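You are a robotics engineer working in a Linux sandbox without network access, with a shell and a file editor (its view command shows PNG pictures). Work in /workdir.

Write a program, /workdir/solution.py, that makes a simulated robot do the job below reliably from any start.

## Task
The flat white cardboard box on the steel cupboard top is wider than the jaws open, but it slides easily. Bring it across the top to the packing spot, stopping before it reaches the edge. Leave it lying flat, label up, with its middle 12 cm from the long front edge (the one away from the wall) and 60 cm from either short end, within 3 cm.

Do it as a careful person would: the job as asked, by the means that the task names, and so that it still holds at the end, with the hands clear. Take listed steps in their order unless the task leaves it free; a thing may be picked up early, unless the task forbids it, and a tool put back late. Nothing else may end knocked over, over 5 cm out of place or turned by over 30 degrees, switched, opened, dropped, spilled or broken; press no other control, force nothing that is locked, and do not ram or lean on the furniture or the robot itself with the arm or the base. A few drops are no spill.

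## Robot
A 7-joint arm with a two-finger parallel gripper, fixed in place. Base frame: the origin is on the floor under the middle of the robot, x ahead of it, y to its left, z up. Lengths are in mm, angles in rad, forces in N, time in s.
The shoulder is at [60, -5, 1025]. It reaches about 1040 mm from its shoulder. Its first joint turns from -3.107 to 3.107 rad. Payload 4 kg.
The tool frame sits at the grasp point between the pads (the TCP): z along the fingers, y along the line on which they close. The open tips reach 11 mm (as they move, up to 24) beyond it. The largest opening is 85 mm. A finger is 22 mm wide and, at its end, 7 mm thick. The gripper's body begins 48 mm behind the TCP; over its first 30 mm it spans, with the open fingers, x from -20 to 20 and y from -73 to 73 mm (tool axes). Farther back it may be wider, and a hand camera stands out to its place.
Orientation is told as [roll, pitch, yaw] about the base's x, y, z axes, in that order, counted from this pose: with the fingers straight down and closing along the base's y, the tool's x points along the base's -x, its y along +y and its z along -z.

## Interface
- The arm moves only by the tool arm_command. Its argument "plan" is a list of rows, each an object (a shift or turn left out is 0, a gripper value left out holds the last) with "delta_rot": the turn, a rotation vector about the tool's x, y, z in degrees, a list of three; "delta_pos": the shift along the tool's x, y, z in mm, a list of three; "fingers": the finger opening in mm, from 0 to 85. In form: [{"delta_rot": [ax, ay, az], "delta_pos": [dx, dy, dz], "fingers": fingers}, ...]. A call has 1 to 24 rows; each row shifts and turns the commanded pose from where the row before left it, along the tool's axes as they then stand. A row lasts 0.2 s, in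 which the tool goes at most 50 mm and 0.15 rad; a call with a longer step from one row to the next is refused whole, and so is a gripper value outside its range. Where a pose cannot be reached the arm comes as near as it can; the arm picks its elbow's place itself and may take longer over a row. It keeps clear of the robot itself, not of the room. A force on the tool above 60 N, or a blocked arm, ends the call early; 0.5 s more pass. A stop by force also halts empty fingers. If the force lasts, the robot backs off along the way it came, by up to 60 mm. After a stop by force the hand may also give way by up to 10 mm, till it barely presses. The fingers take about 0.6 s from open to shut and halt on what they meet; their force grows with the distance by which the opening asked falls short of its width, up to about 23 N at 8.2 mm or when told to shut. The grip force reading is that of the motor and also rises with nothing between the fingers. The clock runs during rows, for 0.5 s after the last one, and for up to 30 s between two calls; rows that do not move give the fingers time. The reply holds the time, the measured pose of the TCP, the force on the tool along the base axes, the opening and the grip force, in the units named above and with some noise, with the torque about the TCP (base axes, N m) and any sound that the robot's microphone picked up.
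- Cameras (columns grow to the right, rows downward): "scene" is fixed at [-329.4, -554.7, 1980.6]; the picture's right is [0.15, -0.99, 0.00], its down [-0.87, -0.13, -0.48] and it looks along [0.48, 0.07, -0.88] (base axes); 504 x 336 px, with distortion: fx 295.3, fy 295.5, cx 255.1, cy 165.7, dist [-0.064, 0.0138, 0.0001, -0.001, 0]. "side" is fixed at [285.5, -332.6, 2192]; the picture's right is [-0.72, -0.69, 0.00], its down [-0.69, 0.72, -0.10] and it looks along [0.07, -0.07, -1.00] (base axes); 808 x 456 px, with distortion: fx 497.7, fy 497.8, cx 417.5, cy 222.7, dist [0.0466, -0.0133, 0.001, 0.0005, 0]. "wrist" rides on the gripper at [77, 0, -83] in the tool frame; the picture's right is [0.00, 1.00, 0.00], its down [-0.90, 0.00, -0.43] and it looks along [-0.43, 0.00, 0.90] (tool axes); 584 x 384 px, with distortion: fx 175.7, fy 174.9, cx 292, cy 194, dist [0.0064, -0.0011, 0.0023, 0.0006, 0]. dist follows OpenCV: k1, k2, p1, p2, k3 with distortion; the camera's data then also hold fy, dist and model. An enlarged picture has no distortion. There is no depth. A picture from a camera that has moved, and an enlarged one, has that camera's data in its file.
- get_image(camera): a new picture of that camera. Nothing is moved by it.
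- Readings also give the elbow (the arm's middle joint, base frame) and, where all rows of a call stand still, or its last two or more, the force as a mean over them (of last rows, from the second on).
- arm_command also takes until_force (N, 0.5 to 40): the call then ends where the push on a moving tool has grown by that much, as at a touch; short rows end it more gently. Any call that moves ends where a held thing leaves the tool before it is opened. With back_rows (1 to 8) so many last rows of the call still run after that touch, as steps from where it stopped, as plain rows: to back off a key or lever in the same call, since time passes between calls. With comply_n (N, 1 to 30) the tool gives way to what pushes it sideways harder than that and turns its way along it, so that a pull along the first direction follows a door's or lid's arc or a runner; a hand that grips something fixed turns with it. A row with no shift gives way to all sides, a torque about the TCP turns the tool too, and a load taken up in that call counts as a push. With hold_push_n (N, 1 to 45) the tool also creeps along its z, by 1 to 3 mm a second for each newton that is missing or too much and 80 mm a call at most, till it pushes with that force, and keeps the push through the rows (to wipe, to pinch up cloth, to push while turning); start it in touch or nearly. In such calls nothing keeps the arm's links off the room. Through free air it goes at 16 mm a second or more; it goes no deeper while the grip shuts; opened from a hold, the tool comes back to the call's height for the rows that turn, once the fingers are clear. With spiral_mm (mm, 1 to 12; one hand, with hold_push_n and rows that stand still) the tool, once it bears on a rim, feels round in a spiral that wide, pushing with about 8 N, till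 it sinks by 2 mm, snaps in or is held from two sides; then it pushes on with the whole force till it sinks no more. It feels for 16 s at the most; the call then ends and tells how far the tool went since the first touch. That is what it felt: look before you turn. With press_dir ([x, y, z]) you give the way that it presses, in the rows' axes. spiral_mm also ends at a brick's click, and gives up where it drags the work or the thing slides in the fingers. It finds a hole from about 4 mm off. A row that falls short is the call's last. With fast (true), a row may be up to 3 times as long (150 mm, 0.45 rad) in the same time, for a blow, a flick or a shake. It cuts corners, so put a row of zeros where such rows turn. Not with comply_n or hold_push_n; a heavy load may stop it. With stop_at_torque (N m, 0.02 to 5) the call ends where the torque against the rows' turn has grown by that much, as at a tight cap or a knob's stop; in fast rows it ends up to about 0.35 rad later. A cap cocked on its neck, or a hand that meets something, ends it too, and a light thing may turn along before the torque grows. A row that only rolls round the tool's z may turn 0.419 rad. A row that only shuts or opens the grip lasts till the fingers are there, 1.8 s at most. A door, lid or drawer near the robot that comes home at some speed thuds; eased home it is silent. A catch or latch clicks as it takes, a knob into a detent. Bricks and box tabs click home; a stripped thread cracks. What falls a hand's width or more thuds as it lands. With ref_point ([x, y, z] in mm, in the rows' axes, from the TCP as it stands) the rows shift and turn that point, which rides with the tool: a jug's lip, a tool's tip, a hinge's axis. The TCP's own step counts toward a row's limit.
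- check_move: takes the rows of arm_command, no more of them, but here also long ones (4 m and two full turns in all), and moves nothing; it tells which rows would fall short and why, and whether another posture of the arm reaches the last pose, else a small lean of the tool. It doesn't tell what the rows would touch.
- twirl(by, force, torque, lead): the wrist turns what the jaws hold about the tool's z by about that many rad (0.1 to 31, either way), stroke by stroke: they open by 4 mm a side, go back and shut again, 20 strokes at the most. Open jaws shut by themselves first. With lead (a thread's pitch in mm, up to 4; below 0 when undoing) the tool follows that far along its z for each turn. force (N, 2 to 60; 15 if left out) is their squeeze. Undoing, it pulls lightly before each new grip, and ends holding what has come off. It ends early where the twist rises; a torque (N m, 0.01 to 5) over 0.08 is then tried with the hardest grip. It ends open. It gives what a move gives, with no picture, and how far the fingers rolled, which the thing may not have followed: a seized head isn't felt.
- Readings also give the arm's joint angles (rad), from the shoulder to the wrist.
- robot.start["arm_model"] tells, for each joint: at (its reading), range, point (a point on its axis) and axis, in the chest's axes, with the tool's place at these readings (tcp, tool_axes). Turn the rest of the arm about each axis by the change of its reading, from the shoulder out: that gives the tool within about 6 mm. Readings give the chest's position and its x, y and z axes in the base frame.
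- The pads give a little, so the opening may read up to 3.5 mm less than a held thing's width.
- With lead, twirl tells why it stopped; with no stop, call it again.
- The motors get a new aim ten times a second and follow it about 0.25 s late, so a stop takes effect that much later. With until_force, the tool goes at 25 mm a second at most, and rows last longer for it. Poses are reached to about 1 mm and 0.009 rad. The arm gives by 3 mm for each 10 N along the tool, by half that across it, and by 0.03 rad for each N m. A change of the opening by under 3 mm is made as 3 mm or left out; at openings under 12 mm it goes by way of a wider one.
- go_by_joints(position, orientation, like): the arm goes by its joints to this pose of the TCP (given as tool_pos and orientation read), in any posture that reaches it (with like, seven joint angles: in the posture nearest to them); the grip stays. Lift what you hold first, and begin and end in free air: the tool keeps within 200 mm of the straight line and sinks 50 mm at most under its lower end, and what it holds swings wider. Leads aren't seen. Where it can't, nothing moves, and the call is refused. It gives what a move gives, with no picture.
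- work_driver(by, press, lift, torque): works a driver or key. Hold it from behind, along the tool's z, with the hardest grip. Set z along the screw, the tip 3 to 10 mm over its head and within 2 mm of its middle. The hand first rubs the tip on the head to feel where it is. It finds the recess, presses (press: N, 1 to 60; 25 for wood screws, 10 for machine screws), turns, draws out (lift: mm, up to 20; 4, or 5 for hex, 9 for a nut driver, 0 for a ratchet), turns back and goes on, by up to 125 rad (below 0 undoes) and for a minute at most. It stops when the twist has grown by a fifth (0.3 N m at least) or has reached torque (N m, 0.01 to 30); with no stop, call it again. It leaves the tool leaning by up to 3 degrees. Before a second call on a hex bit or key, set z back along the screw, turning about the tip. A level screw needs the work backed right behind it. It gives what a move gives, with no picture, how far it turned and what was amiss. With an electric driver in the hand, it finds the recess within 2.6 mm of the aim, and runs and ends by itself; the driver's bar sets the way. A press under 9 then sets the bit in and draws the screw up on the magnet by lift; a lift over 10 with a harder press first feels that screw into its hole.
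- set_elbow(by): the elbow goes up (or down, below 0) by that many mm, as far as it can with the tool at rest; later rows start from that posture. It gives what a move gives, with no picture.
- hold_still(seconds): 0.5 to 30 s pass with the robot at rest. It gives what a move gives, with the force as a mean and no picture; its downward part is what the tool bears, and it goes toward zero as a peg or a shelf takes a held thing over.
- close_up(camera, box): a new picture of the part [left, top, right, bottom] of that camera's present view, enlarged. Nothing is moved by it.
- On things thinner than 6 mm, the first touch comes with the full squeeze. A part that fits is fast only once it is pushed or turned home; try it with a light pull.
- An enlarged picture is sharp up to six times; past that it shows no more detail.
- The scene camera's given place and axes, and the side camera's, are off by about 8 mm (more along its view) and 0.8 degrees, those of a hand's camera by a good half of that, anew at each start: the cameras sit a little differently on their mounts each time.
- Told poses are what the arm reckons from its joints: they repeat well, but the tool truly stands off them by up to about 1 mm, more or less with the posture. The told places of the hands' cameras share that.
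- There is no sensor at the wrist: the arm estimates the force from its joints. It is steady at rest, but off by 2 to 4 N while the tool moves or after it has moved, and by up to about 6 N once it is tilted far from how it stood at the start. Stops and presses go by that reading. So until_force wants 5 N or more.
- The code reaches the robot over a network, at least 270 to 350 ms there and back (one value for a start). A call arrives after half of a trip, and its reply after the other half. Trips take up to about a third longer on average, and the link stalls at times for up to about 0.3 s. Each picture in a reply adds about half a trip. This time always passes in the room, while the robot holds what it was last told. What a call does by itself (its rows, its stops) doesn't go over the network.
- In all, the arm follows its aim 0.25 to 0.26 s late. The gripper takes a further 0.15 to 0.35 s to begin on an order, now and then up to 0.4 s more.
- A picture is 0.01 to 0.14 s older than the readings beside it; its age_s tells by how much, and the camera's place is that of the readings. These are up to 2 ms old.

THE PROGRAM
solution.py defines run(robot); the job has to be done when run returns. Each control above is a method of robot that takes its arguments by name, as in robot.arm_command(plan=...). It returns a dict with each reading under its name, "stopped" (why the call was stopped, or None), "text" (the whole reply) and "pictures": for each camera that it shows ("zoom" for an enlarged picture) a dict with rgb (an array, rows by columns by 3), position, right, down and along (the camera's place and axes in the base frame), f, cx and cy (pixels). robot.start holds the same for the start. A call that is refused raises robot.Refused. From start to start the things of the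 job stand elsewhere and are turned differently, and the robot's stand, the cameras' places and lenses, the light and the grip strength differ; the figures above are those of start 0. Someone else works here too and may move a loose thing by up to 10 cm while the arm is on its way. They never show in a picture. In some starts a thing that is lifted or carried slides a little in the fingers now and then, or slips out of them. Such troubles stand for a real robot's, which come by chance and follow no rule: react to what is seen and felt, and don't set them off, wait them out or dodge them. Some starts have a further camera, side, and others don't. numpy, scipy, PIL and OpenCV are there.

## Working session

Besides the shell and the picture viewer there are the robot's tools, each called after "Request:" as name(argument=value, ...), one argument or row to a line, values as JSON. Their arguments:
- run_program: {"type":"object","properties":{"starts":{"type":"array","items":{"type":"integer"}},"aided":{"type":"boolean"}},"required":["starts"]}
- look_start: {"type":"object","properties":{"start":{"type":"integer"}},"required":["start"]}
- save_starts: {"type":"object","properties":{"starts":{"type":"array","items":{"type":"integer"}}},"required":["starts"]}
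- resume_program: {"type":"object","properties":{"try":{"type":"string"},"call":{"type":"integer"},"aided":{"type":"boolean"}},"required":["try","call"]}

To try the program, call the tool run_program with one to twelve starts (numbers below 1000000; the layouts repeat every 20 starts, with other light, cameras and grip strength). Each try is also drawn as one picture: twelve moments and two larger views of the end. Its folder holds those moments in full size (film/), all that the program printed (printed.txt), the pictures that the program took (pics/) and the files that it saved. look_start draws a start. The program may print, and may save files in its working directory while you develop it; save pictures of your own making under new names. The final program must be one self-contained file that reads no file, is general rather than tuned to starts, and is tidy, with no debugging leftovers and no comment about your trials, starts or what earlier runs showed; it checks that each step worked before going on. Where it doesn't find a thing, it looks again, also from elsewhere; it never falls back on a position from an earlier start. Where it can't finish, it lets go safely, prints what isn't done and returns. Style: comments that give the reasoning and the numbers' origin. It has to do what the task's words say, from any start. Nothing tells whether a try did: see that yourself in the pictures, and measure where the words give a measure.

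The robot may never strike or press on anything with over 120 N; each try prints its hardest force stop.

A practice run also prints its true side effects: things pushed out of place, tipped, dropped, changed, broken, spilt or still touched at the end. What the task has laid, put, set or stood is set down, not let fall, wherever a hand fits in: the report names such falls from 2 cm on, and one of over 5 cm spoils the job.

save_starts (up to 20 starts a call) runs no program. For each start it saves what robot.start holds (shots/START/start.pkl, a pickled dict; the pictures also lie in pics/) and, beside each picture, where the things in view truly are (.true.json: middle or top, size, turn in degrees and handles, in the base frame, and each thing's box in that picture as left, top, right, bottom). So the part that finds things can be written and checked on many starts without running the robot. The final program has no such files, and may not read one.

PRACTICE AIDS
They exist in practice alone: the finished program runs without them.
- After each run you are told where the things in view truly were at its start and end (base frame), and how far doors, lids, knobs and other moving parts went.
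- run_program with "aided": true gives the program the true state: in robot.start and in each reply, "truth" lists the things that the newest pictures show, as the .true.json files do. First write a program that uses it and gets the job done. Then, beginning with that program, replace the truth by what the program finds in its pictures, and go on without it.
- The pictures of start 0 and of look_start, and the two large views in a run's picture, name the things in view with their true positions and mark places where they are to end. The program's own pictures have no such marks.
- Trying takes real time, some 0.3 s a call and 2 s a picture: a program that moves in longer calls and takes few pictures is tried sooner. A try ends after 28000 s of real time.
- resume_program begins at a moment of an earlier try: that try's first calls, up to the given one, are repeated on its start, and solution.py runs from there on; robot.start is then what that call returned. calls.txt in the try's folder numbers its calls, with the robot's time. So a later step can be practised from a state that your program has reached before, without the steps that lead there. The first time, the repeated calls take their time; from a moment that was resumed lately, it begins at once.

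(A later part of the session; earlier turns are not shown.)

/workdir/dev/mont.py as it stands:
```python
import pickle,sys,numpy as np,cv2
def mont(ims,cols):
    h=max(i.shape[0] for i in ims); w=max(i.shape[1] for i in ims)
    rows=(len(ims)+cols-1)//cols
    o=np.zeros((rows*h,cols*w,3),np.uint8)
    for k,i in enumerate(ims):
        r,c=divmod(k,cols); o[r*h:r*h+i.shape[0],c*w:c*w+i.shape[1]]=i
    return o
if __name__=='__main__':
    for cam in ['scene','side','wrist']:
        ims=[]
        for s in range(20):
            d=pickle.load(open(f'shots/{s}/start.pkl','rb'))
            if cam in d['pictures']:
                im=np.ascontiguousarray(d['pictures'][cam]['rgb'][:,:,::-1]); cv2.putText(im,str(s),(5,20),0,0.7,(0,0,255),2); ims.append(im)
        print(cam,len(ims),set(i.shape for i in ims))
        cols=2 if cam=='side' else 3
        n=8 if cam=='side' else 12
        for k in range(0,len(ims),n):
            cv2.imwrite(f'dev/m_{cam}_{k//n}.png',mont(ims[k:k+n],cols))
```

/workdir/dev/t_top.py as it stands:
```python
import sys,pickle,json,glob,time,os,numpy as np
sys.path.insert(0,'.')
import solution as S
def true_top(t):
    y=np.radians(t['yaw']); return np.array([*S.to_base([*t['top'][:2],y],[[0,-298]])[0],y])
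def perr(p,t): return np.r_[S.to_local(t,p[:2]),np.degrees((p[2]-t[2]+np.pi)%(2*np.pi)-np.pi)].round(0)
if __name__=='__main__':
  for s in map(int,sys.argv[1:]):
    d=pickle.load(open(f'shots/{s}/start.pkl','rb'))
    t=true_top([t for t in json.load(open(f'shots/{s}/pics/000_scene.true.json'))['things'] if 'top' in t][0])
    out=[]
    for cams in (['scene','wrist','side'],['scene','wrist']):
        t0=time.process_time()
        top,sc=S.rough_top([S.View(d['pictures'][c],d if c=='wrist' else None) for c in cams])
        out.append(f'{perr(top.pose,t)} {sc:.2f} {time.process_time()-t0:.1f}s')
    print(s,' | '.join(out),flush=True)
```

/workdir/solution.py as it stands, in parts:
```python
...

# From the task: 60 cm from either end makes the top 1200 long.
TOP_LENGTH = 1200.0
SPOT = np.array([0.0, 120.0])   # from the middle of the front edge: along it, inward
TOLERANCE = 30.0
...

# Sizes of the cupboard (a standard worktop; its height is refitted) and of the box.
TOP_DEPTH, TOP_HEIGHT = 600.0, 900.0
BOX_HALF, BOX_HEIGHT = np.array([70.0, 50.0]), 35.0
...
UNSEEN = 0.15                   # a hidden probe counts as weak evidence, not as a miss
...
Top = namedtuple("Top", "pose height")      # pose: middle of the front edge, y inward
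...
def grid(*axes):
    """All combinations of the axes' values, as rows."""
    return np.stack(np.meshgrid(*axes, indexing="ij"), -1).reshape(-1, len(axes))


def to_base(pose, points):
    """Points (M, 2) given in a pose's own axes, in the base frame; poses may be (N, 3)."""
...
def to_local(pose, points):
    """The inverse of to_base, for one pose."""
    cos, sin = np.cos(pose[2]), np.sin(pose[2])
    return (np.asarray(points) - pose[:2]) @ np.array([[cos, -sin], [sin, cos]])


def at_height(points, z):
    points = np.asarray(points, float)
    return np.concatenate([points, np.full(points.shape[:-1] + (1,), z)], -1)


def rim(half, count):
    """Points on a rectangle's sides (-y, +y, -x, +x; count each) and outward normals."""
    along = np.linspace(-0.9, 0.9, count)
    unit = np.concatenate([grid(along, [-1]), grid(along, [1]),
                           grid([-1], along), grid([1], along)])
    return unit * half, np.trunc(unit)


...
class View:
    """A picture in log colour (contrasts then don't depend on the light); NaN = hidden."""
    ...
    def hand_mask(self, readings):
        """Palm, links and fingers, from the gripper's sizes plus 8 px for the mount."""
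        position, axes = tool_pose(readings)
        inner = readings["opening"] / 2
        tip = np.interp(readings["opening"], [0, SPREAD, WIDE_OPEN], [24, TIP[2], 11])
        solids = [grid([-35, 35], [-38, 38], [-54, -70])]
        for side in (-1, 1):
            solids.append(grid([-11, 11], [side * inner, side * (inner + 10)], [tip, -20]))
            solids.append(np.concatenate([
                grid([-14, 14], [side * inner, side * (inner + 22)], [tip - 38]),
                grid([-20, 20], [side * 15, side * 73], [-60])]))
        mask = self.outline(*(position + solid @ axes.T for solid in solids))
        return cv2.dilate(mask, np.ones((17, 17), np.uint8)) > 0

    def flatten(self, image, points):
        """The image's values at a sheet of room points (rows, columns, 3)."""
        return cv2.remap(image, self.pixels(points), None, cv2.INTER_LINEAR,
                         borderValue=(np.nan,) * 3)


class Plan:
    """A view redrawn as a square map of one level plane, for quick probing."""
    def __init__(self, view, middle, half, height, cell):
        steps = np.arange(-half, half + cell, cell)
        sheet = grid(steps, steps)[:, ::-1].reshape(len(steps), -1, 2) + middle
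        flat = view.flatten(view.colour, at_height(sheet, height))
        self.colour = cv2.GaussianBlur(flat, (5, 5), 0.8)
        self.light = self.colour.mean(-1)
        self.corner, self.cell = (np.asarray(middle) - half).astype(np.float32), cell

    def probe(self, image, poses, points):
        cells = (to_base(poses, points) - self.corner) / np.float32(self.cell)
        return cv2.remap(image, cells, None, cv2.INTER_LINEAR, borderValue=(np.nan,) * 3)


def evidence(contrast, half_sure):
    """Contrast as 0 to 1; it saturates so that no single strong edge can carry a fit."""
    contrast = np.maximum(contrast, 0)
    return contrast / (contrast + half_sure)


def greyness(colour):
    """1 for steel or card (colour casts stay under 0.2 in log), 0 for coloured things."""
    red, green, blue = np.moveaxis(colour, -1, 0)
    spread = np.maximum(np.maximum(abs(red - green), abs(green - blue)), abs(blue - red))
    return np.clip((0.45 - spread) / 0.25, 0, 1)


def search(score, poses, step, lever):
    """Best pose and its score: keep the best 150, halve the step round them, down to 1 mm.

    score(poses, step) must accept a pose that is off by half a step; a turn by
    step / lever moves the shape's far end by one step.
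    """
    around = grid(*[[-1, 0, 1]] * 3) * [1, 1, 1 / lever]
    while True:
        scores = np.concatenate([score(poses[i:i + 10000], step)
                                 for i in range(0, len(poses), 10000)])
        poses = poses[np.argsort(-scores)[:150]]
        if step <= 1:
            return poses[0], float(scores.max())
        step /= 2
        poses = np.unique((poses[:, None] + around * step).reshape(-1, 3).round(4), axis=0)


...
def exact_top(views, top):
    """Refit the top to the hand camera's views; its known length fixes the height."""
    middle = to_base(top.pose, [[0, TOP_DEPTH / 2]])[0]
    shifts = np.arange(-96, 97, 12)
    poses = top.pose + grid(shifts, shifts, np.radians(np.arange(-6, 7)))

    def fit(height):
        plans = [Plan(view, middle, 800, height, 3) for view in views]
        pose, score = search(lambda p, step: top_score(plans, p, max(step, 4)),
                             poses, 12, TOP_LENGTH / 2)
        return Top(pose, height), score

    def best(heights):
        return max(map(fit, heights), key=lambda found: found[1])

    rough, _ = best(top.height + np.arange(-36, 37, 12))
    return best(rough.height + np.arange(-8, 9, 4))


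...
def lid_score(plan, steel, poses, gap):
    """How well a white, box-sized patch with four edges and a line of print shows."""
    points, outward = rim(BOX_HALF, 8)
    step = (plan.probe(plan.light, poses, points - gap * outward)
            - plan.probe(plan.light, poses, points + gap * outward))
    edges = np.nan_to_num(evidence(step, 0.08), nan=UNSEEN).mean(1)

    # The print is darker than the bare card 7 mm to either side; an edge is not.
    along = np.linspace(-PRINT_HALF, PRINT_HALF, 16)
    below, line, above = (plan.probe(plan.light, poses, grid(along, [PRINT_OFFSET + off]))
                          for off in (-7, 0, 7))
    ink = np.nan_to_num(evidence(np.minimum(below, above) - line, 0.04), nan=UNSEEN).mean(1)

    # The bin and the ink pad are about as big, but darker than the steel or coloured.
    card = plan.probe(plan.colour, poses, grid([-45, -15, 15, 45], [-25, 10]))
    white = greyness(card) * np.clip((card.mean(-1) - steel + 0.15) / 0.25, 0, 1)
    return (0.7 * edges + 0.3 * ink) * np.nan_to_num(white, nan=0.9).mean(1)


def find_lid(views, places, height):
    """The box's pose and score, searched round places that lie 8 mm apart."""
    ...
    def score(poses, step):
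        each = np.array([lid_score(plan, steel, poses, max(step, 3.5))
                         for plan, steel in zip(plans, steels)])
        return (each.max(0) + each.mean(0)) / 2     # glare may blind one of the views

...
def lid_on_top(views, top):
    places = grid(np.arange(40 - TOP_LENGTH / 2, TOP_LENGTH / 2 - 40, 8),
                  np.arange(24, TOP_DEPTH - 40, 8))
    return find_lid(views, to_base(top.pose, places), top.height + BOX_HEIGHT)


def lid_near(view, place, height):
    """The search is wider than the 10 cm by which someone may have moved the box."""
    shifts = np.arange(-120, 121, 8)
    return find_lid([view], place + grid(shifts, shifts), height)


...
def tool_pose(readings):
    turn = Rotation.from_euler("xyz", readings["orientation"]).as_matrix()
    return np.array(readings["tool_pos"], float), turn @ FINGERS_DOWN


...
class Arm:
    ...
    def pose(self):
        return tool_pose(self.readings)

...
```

```bash
cd /workdir; cat > dev/t_box.py <<'E'
import sys,pickle,json,glob,time,os,numpy as np
sys.path.insert(0,'.'); sys.path.insert(0,'dev')
import solution as S
from t_top import true_top,perr
np.set_printoptions(precision=1,suppress=True,linewidth=200)
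rng=np.random.default_rng(0)
def tb(b): return np.array([*b['centre'][:2],np.radians(b['yaw'])])
for f in sys.argv[1:]:
    D=pickle.load(open(f,'rb')); t=true_top(D[0]['top']); print(f)
    for tag in('survey','final'):
        ds=[d for d in D if d['tag'].startswith(tag) and d['cam']=='wrist']
        views=[S.View(d['pic'],d['r']) for d in ds]
        t0=time.process_time()
        top,sc=S.exact_top(views,S.Top(t+rng.uniform(-1,1,3)*[40,30,.04],900.))
        t1=time.process_time()
        box,bs=S.lid_on_top(views,top)
        t2=time.process_time()
        b=tb(ds[-1]['box'])
        # best look-alike: search with the true box's surroundings left out
        pl=S.to_base(top.pose,S.grid(np.arange(-560,560,8),np.arange(24,560,8))); pl=pl[np.linalg.norm(pl-b[:2],axis=1)>40]
        fb,fs=S.find_lid(views,pl,top.height+35)
        print(f'  {tag:7s} top',perr(top.pose,t),top.height,f'{sc:.2f} box',perr(box,b),f'{bs:.2f} rel',(S.to_local(top.pose,box[:2])-S.to_local(t,b[:2])),f'false {fs:.2f}',S.to_local(b,fb[:2]).round(0),f'{t1-t0:.0f}s {t2-t1:.0f}s',flush=True)
    o=[]
    for d in D:
        if d['tag'] in('low','touch','dragged') and d['cam']=='wrist':
            p,R=S.tool_pose(d['r']); tip=p+R@S.TIP
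            box,bs=S.lid_near(S.View(d['pic'],d['r']),tip[:2],935)
            o.append(f"{d['tag']} {perr(box,tb(d['box']))} {bs:.2f}")
    print('  ',' | '.join(o),flush=True)
E
export OMP_NUM_THREADS=1 OPENBLAS_NUM_THREADS=1; F=(runs/003_*/data.pkl); (python3 dev/t_box.py ${F[@]:0:5} > dev/a.txt 2>&1 & python3 dev/t_box.py ${F[@]:5} > dev/b.txt 2>&1; wait); cat dev/a.txt dev/b.txt
```

```text
runs/003_start1/data.pkl
  survey  top [3. 2. 0.] 904.0 0.43 box [-1. -1.  1.] 0.78 rel [-2.8 -2.4] false 0.39 [-39.  18.] 9s 8s
  final   top [ 2.  2. -0.] 904.0 0.42 box [-1. -2.  0.] 0.80 rel [-2.8 -4.5] false 0.37 [38. -1.] 8s 8s
   low [-13.   0.   0.] 0.62 | low [-1.  0. -1.] 0.48 | touch [-2.  2.  0.] 0.46 | dragged [-2.  1.  0.] 0.46
runs/003_start11/data.pkl
  survey  top [-0.  7.  0.] 908.0 0.48 box [-3.  0.  1.] 0.79 rel [-1.  -5.2] false 0.38 [-46.   1.] 7s 6s
  final   top [1. 8. 1.] 908.0 0.47 box [-2.  2.  1.] 0.81 rel [-2.2 -6.1] false 0.36 [35.  4.] 5s 4s
   low [   1.  100. -178.] 0.46 | low [-1.  6.  0.] 0.53 | touch [-1.  5.  0.] 0.50 | dragged [-2.  4.  2.] 0.48
runs/003_start12/data.pkl
  survey  top [8. 4. 0.] 908.0 0.44 box [ 6. -1.  0.] 0.76 rel [-0.1 -5. ] false 0.39 [32. -1.] 7s 6s
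  final   top [5. 4. 0.] 908.0 0.45 box [ 6. -0. -0.] 0.76 rel [ 0.7 -4.8] false 0.34 [-430.   90.] 10s 6s
   low [76. 65. -6.] 0.34 | low [ 8.  1. -0.] 0.49 | touch [9. 1. 1.] 0.44 | dragged [ 7.  1. -0.] 0.42
runs/003_start14/data.pkl
  survey  top [-3.  4. -0.] 900.0 0.45 box [-2.  1. -1.] 0.70 rel [ 0.1 -4.2] false 0.34 [-340.   36.] 8s 5s
  final   top [-3.  4. -0.] 900.0 0.46 box [-4. -0.  0.] 0.79 rel [-0.9 -4. ] false 0.36 [35. -1.] 6s 5s
   low [-2. -0.  0.] 0.47 | touch [-2. -1.  0.] 0.51 | dragged [-3. -1.  0.] 0.49
runs/003_start18/data.pkl
  survey  top [-3. 10.  0.] 912.0 0.45 box [-2.  4.  0.] 0.79 rel [ 2.3 -5.2] false 0.33 [-306.   85.] 7s 6s
  final   top [-4. 10.  0.] 912.0 0.41 box [-3.  3.  0.] 0.81 rel [ 1.9 -6.4] false 0.36 [39.  5.] 8s 8s
   low [2. 3. 1.] 0.51 | touch [1. 2. 1.] 0.50 | dragged [1. 1. 0.] 0.51
runs/003_start19/data.pkl
  survey  top [-6. -1. -1.] 908.0 0.44 box [-2. -6. -1.] 0.76 rel [ 1.5 -4.8] false 0.41 [ -3. -34.] 7s 8s
  final   top [-8. -1. -0.] 904.0 0.39 box [-3. -5.  0.] 0.80 rel [ 3.8 -4.1] false 0.36 [34. -7.] 8s 4s
   low [-3. -4. -2.] 0.43 | touch [-1. -4.  0.] 0.43 | dragged [-2. -4. -2.] 0.44
runs/003_start3/data.pkl
  survey  top [-7. 12. -0.] 904.0 0.47 box [-6.  9.  0.] 0.80 rel [ 1.1 -3.7] false 0.44 [-30.   9.] 7s 6s
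  final   top [-6. 12. -0.] 904.0 0.47 box [-6.  9. -0.] 0.83 rel [-0.2 -3.8] false 0.44 [-32.   9.] 7s 4s
   low [-5.  8. -1.] 0.52 | touch [-5.  9. -1.] 0.53 | dragged [-5.  9. -1.] 0.55
runs/003_start30/data.pkl
  survey  top [-4.  6.  0.] 912.0 0.43 box [-7.  1.  0.] 0.80 rel [ 0.2 -2.5] false 0.36 [32.  1.] 6s 6s
  final   top [-3.  5.  0.] 912.0 0.43 box [-4. -1. -0.] 0.80 rel [ 0.  -5.9] false 0.36 [33.  1.] 6s 5s
   low [-4. -1.  0.] 0.42 | touch [-2. -1.  1.] 0.51 | dragged [-3. -3. -1.] 0.55
runs/003_start5/data.pkl
  survey  top [7. 2. 1.] 892.0 0.46 box [ 4. -5.  0.] 0.70 rel [-1.9 -4.5] false 0.38 [  4. -37.] 8s 6s
  final   top [8. 3. 1.] 892.0 0.46 box [ 4. -2.  1.] 0.78 rel [-3.1 -4.7] false 0.35 [41.  2.] 8s 6s
   low [ 2. -3. -1.] 0.42 | touch [ 3. -2. -1.] 0.39 | dragged [ 8. -1.  2.] 0.37
runs/003_start7/data.pkl
  survey  top [ 2.  6. -1.] 904.0 0.45 box [4. 3. 0.] 0.72 rel [-0.1 -4. ] false 0.34 [-360.  -39.] 6s 5s
  final   top [ 1.  6. -1.] 904.0 0.45 box [2. 2. 0.] 0.74 rel [ 0.1 -3.1] false 0.33 [-481.    2.] 7s 6s
   low [ 1.  1. -2.] 0.50 | touch [ 1. -0. -1.] 0.49 | dragged [ 0. -0. -1.] 0.51
```

```bash
cd /workdir; cat > dev/t_comp.py <<'E'
import sys,pickle,glob,numpy as np,cv2
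sys.path.insert(0,'.'); sys.path.insert(0,'dev')
import solution as S
from mont import mont
np.set_printoptions(precision=2,suppress=True,linewidth=200)
ims=[]
for f in sorted(glob.glob('runs/003_*/data.pkl')):
    D=pickle.load(open(f,'rb'))
    for d in [d for d in D if d['tag'] in('low','dragged') and d['cam']=='wrist'][-2:]:
        v=S.View(d['pic'],d['r']); p,R=S.tool_pose(d['r']); tip=p+R@S.TIP
        box,bs=S.lid_near(v,tip[:2],935)
        plan=S.Plan(v,tip[:2],240,935,2); steel=np.percentile(plan.light[S.greyness(plan.colour)>.5],30)
        pts,out=S.rim(S.BOX_HALF,8); P=box[None]
        st=(plan.probe(plan.light,P,pts-3.5*out)-plan.probe(plan.light,P,pts+3.5*out))[0]
        card=plan.probe(plan.light,P,S.grid([-45,-15,15,45],[-25,10]))[0]-steel
        print(f[9:16],d['tag'],round(bs,2),'nan',np.isnan(st).sum(),np.nanmedian(st.reshape(4,8),1),'card',np.nanmin(card).round(2),np.nanmean(card).round(2))
        im=np.nan_to_num(np.exp(plan.colour)-10)[:,:,::-1].clip(0,255).astype(np.uint8).copy()
        for q in np.r_[S.to_base(box,pts-3.5*out),S.to_base(box,pts+3.5*out)]:
            c=((q-plan.corner)/2).round().astype(int); im[c[1],c[0]]=(0,0,255)
        ims.append(cv2.resize(im[50:-50,50:-50][::-1],None,fx=2,fy=2,interpolation=0))
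cv2.imwrite('dev/m.png',mont(ims,5))
E
python3 dev/t_comp.py 2>/dev/null
```

```text
start1/ low 0.48 nan 12 [0.16 0.18 0.16 0.4 ] card 0.25 0.39
start1/ dragged 0.46 nan 15 [ nan 0.26 0.22 0.31] card 0.07 0.39
start11 low 0.53 nan 12 [-0.07  0.22  0.35  0.27] card 0.09 0.28
start11 dragged 0.48 nan 15 [ nan 0.32 0.47 0.13] card 0.03 0.09
start12 low 0.49 nan 12 [-0.05  0.17  0.39  0.36] card 0.19 0.24
start12 dragged 0.42 nan 15 [ nan 0.32 0.41 0.26] card -0.05 0.18
start14 low 0.47 nan 15 [-0.11  0.27  0.65  0.42] card 0.22 0.4
start14 dragged 0.49 nan 16 [ nan 0.31 0.74 0.42] card 0.18 0.25
start18 low 0.51 nan 12 [0.13 0.23 0.52 0.4 ] card 0.2 0.4
start18 dragged 0.51 nan 15 [ nan 0.26 0.53 0.35] card 0.17 0.23
start19 low 0.43 nan 16 [-0.09  0.24  0.32  0.34] card 0.15 0.24
start19 dragged 0.44 nan 15 [ nan 0.34 0.34 0.3 ] card 0.06 0.23
start3/ low 0.52 nan 13 [0.07 0.19 0.69 0.39] card 0.26 0.53
start3/ dragged 0.55 nan 12 [-0.01  0.23  0.87  0.37] card 0.22 0.43
start30 low 0.42 nan 18 [ nan 0.35 1.26 0.03] card 0.16 0.35
start30 dragged 0.55 nan 14 [ nan 0.2  0.58 0.27] card 0.47 0.52
start5/ low 0.42 nan 16 [0.11 0.24 0.15 0.38] card 0.16 0.27
start5/ dragged 0.37 nan 16 [  nan  0.24  0.71 -0.05] card 0.01 0.07
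start7/ low 0.5 nan 14 [0.2  0.2  0.54 0.44] card 0.12 0.31
start7/ dragged 0.51 nan 15 [ nan 0.35 0.66 0.37] card 0.16 0.23
```

View /workdir/dev/m.png

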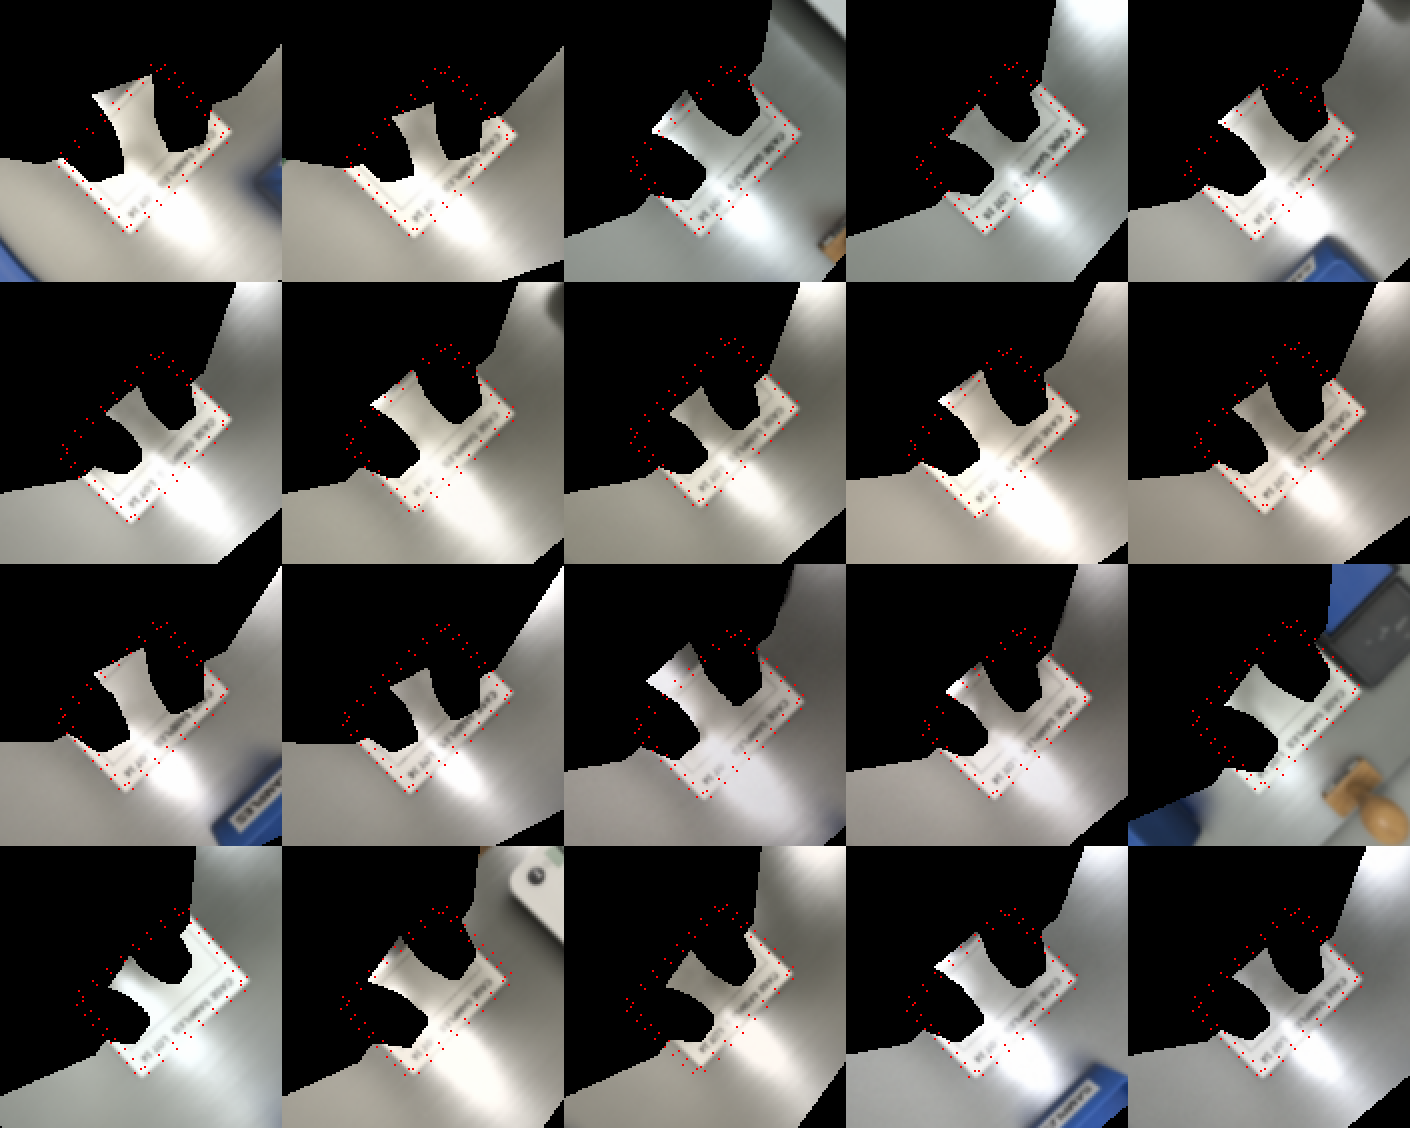

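```bash
cd /workdir; python3 - <<'E'
s=open('solution.py').read()
def rep(a,b):
    global s
    assert s.count(a)==1,a
    s=s.replace(a,b)
rep('''# From the task: 60 cm from either end makes the top 1200 long.
TOP_LENGTH = 1200.0
SPOT''','''# From the task; 60 cm from either end is midway between them.
SPOT''')
rep('''# Sizes of the cupboard (a standard worktop; its height is refitted) and of the box.
TOP_DEPTH, TOP_HEIGHT = 600.0, 900.0''','''# Measured sizes of the cupboard's top (its height is refitted in each survey) and the box.
TOP_LENGTH, TOP_DEPTH, TOP_HEIGHT = 1210.0, 596.0, 900.0''')
rep('''        flat = view.flatten(view.colour, at_height(sheet, height))
        self.colour = cv2.GaussianBlur(flat, (5, 5), 0.8)
''','''        flat = view.flatten(view.colour, at_height(sheet, height))
        smooth = cv2.GaussianBlur(flat, (5, 5), 0.8)
        self.colour = np.where(np.isnan(smooth), flat, smooth)
''')
rep("plus 8 px for the mount","plus 6 px for the mount"); rep("np.ones((17, 17), np.uint8)","np.ones((13, 13), np.uint8)")
rep('''def greyness(''','''def mean_seen(values, hidden_value):
    """Row means in which a hidden probe counts a quarter, so little seen proves little."""
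    weights = np.where(np.isnan(values), 0.25, 1.0)
    return (np.nan_to_num(values, nan=hidden_value) * weights).sum(1) / weights.sum(1)


def greyness(''')
rep("np.nan_to_num(evidence(step, 0.08), nan=UNSEEN).mean(1)","mean_seen(evidence(step, 0.08), 0.0)")
rep("np.nan_to_num(evidence(np.minimum(below, above) - line, 0.04), nan=UNSEEN).mean(1)","mean_seen(evidence(np.minimum(below, above) - line, 0.04), 0.0)")
rep("np.nan_to_num(white, nan=0.9).mean(1)","mean_seen(white, 0.9)")
rep("max(step, 3.5)","max(step, 4.5)")
rep('''    shifts = np.arange(-96, 97, 12)
    poses = top.pose + grid(shifts, shifts, np.radians(np.arange(-6, 7)))
''','''    # The ends show faintly from afar, so the rough fit is least sure along the edge.
    places = to_base(top.pose, grid(np.arange(-432, 433, 24), np.arange(-96, 97, 24)))
    poses = np.concatenate([at_height(places, top.pose[2] + turn)
                            for turn in np.radians(np.arange(-10, 11, 2))])
''')
rep("Plan(view, middle, 800, height, 3)","Plan(view, middle, 1100, height, 3.5)")
rep("poses, 12, TOP_LENGTH / 2)","poses, 24, TOP_LENGTH / 2)")
rep("[:150]]","[:100]]"); rep("best 150","best 100")
open('solution.py','w').write(s)
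s=open('dev/t_box.py').read()
rep("S.Top(t+rng.uniform(-1,1,3)*[40,30,.04],900.)","S.Top(np.r_[S.to_base(t,[rng.uniform(-1,1,2)*[350,40]])[0],t[2]+rng.uniform(-.12,.12)],900.)")
rep('''            o.append(f"{d['tag']} {perr(box,tb(d['box']))} {bs:.2f}")''','''            sh=S.grid(np.arange(-120,121,8),np.arange(-120,121,8)); pl=tip[:2]+sh; pl=pl[np.linalg.norm(pl-tb(d['box'])[:2],axis=1)>45]
            fb,fs=S.find_lid([S.View(d['pic'],d['r'])],pl,935)
            o.append(f"{d['tag']} {perr(box,tb(d['box']))} {bs:.2f}/{fs:.2f}")''')
open('dev/t_box.py','w').write(s)
E
export OMP_NUM_THREADS=1 OPENBLAS_NUM_THREADS=1; F=(runs/003_*/data.pkl); (python3 dev/t_box.py ${F[@]:0:5} > dev/a.txt 2>&1 & python3 dev/t_box.py ${F[@]:5} > dev/b.txt 2>&1; wait); cat dev/a.txt dev/b.txt
```

```text
runs/003_start1/data.pkl
  survey  top [3. 3. 0.] 900.0 0.45 box [1. 3. 1.] 0.77 rel [-0.5  0.2] false 0.39 [-32.   2.] 11s 7s
  final   top [-0.  1.  0.] 896.0 0.43 box [-2.  1.  0.] 0.74 rel [-1.5 -0.5] false 0.34 [-440.   85.] 13s 6s
   low [-13.   0.   0.] 0.69/0.47 | low [-2.  0. -1.] 0.66/0.35 | touch [-1.  1.  1.] 0.63/0.39 | dragged [-2.  1.  0.] 0.61/0.43
runs/003_start11/data.pkl
  survey  top [1. 8. 0.] 904.0 0.46 box [-6.  3.  1.] 0.80 rel [-4.8 -3.1] false 0.43 [-33.   3.] 15s 8s
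  final   top [1. 8. 1.] 904.0 0.45 box [-3.  4.  1.] 0.81 rel [-2.8 -4.3] false 0.36 [38.  6.] 8s 7s
   low [   3.  100. -179.] 0.57/0.57 | low [-1.  5.  2.] 0.64/0.47 | touch [-0.  6.  1.] 0.56/0.46 | dragged [-3.  5. -1.] 0.52/0.41
runs/003_start12/data.pkl
  survey  top [8. 6. 0.] 904.0 0.44 box [5. 2. 0.] 0.77 rel [-1.6 -3.4] false 0.40 [31.  2.] 13s 6s
  final   top [8. 6. 0.] 904.0 0.44 box [ 5.  1. -0.] 0.76 rel [-2.9 -4.7] false 0.34 [48.  1.] 10s 5s
   low [4. 0. 1.] 0.57/0.38 | low [9. 0. 1.] 0.60/0.45 | touch [8. 0. 1.] 0.54/0.41 | dragged [ 7.  1. -1.] 0.53/0.43
runs/003_start14/data.pkl
  survey  top [-5.  3. -0.] 896.0 0.44 box [-4.  2. -1.] 0.69 rel [ 0.3 -1.9] false 0.33 [-255.  111.] 8s 6s
  final   top [-5.  3. -0.] 896.0 0.44 box [-4.  2.  0.] 0.79 rel [ 0.2 -1.3] false 0.36 [37.  1.] 8s 5s
   low [-2. -2. -1.] 0.62/0.38 | touch [-4. -1. -2.] 0.63/0.36 | dragged [-3.  0. -2.] 0.59/0.38
runs/003_start18/data.pkl
  survey  top [5. 9. 0.] 916.0 0.43 box [-0.  2.  0.] 0.77 rel [-4.6 -6.6] false 0.37 [-345.   99.] 10s 6s
  final   top [-4. 10.  0.] 900.0 0.40 box [-5.  7.  0.] 0.81 rel [-0.  -2.9] false 0.44 [-32.   7.] 11s 7s
   low [2. 2. 0.] 0.65/0.40 | touch [2. 2. 0.] 0.57/0.41 | dragged [-0.  2.  1.] 0.61/0.42
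runs/003_start19/data.pkl
  survey  top [ 9. -1. -0.] 916.0 0.44 box [  1. -10.   0.] 0.70 rel [-10.8  -9.2] false 0.39 [-31. -15.] 9s 5s
  final   top [-4. -1. -0.] 896.0 0.40 box [-4. -3.  0.] 0.76 rel [-0.7 -1.7] false 0.41 [-35.  -2.] 8s 6s
   low [-3. -5. -2.] 0.65/0.44 | touch [-2. -5. -1.] 0.53/0.41 | dragged [-3. -5. -2.] 0.59/0.39
runs/003_start3/data.pkl
  survey  top [-7. 14. -0.] 900.0 0.46 box [-6. 11.  0.] 0.79 rel [ 0.6 -4. ] false 0.46 [-29.  11.] 12s 10s
  final   top [-6. 13.  0.] 900.0 0.48 box [-7. 10. -0.] 0.83 rel [-0.8 -3.1] false 0.44 [-34.  11.] 11s 8s
   low [-4.  8.  1.] 0.63/0.50 | touch [-3.  8.  1.] 0.65/0.48 | dragged [-4.  9. -2.] 0.66/0.45
runs/003_start30/data.pkl
  survey  top [7. 5. 0.] 916.0 0.41 box [-5. -3.  0.] 0.81 rel [-8.3 -7. ] false 0.37 [ -5. -39.] 13s 8s
  final   top [-5.  5.  0.] 904.0 0.41 box [-6.  2. -0.] 0.80 rel [-0.3 -2.2] false 0.37 [34.  4.] 10s 6s
   low [-3. -1. -2.] 0.65/0.38 | touch [-1. -0.  0.] 0.67/0.42 | dragged [-3. -3. -0.] 0.68/0.47
runs/003_start5/data.pkl
  survey  top [6. 2. 0.] 888.0 0.46 box [ 1. -4. -1.] 0.72 rel [-4.9 -4.3] false 0.39 [  2. -37.] 7s 6s
  final   top [7. 2. 1.] 888.0 0.46 box [ 3. -1.  1.] 0.79 rel [-3.1 -2.6] false 0.36 [43.  2.] 7s 5s
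   low [ 4. -4.  1.] 0.57/0.35 | touch [ 4. -1.  1.] 0.43/0.36 | dragged [  2.  74. 179.] 0.37/0.37
runs/003_start7/data.pkl
  survey  top [ 2.  6. -1.] 900.0 0.45 box [ 3.  5. -1.] 0.74 rel [-1.5 -2.4] false 0.35 [-364.  -37.] 9s 9s
  final   top [ 2.  6. -1.] 900.0 0.44 box [1. 4. 0.] 0.75 rel [-2.2 -1.2] false 0.34 [-484.    3.] 7s 7s
   low [ 2. -1.  0.] 0.64/0.42 | touch [ 3. -0.  1.] 0.50/0.41 | dragged [0. 1. 0.] 0.55/0.39
```

```bash
cd /workdir; cat > dev/t_top2.py <<'E'
import sys,pickle,glob,numpy as np
sys.path.insert(0,'.'); sys.path.insert(0,'dev')
import solution as S
from t_top import true_top,perr
np.set_printoptions(precision=2,suppress=True,linewidth=200)
def mk(hs,n):
    def top_score(plans, poses, gap):
        points, outward = S.rim(np.array([S.TOP_LENGTH, S.TOP_DEPTH]) / 2, n)
        points = points + [0, S.TOP_DEPTH / 2]
        weights = np.repeat([0.4, 0.1, 0.25, 0.25], n) / n
        total = 0.0
        for plan in plans:
            inside = plan.probe(plan.colour, poses, points - gap * outward)
            outside = plan.probe(plan.colour, poses, points + gap * outward)
            edge = S.evidence(np.linalg.norm(inside - outside, axis=-1), hs) * S.greyness(inside)
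            total = total + np.nan_to_num(edge, nan=S.UNSEEN) @ weights
        return total / len(plans)
    return top_score
for f in ['runs/003_start18/data.pkl','runs/003_start19/data.pkl','runs/003_start30/data.pkl','runs/003_start5/data.pkl']:
    D=pickle.load(open(f,'rb')); t=true_top(D[0]['top'])
    views=[S.View(d['pic'],d['r']) for d in D[:2]]
    mid=S.to_base(t,[[0,300]])[0]
    for hs in(.25,.1):
        sc=mk(hs,16); o=[]
        for h in range(884,925,4):
            plans=[S.Plan(v,mid,800,h,3.5) for v in views]
            p,s=S.search(lambda p,st:sc(plans,p,max(st,4)),t+S.grid([-16,-8,0,8,16],[-8,0,8],[-.01,0,.01]),8,600)
            o.append(f'{s:.3f}({perr(p,t)[0]:.0f})')
        print(f[9:16],hs,*o)
    # profile across each end at z=900
    for v in views:
        plan=S.Plan(v,mid,800,900,2)
        for e in(-605,605):
            xs=np.arange(-24,25,4)+e
            pr=np.nanmedian(plan.probe(plan.light,t[None],S.grid(xs,np.arange(60,500,8)))[0].reshape(len(xs),-1),1)
            print('    ',e,np.diff(pr))
E
OMP_NUM_THREADS=1 python3 dev/t_top2.py 2>/dev/null
```

```text
start18 0.25 0.399(-17) 0.394(-14) 0.390(-8) 0.410(-3) 0.408(-1) 0.416(-6) 0.410(-3) 0.418(2) 0.427(5) 0.417(11) 0.408(13)
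start18 0.1 0.501(-17) 0.494(-14) 0.497(-5) 0.531(-2) 0.533(-1) 0.540(-5) 0.540(-2) 0.541(2) 0.552(6) 0.544(11) 0.533(13)
     -605 [-0.07 -0.02 -0.   -0.01 -0.01  0.03  0.02  0.02  0.34  0.11  0.03  0.01]
     605 [ 0.    0.    0.   -0.01 -0.1  -0.09  0.    0.01 -0.01  0.01  0.   -0.01]
     -605 [-0.01 -0.    0.01  0.15  0.25  0.07  0.   -0.   -0.01 -0.   -0.01 -0.01]
     605 [-0.    0.    0.   -0.   -0.02 -0.01  0.01 -0.    0.   -0.   -0.    0.  ]
start19 0.25 0.368(-11) 0.371(-6) 0.406(-3) 0.416(-5) 0.402(-5) 0.402(-2) 0.417(1) 0.430(5) 0.434(11) 0.428(14) 0.380(20)
start19 0.1 0.468(-11) 0.486(-5) 0.539(-3) 0.539(-5) 0.537(-8) 0.533(-2) 0.542(1) 0.558(4) 0.566(11) 0.560(14) 0.509(20)
     -605 [ 0.   -0.   -0.07 -0.04 -0.   -0.   -0.   -0.01  0.03  0.12  0.02  0.08]
     605 [-0.   -0.    0.01 -0.03 -0.13 -0.03 -0.01  0.01  0.   -0.    0.    0.  ]
     -605 [-0.   -0.01  0.01 -0.01  0.1   0.29  0.14 -0.01 -0.   -0.   -0.   -0.  ]
     605 [ 0.    0.01 -0.02 -0.05 -0.02  0.   -0.   -0.    0.    0.    0.   -0.  ]
start30 0.25 0.372(-18) 0.378(-12) 0.384(-6) 0.401(-5) 0.397(-4) 0.401(-5) 0.388(-2) 0.404(2) 0.407(6) 0.396(11) 0.379(13)
start30 0.1 0.472(-18) 0.476(-13) 0.495(-6) 0.514(-4) 0.520(-1) 0.522(-5) 0.514(-3) 0.524(2) 0.525(6) 0.517(13) 0.501(13)
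     -605 [-0.07 -0.03 -0.01 -0.   -0.    0.03  0.02  0.02  0.28  0.14  0.04  0.01]
     605 [-0.    0.   -0.   -0.04 -0.1  -0.06 -0.    0.    0.   -0.   -0.    0.01]
     -605 [-0.01 -0.01  0.05  0.2   0.2   0.05  0.    0.   -0.01 -0.   -0.   -0.01]
     605 [ 0.    0.    0.    0.   -0.   -0.02 -0.01  0.    0.   -0.    0.    0.  ]
start5/ 0.25 0.451(3) 0.456(6) 0.407(11) 0.382(16) 0.358(14) 0.348(17) 0.347(18) 0.337(21) 0.325(21) 0.308(23) 0.301(-22)
start5/ 0.1 0.579(4) 0.598(6) 0.529(13) 0.505(16) 0.467(15) 0.455(16) 0.451(19) 0.438(21) 0.424(21) 0.401(23) 0.383(-22)
     -605 [-0.   -0.   -0.   -0.   -0.    0.    0.   -0.   -0.   -0.   -0.   -0.04]
     605 [-0.    0.   -0.02 -0.06 -0.08 -0.03  0.    0.01 -0.02  0.01 -0.   -0.01]
     -605 [-0.    0.   -0.    0.   -0.01  0.   -0.    0.02  0.22  0.22  0.04 -0.01]
     605 [ 0.   -0.   -0.02 -0.01  0.    0.   -0.01 -0.   -0.   -0.   -0.   -0.  ]
```

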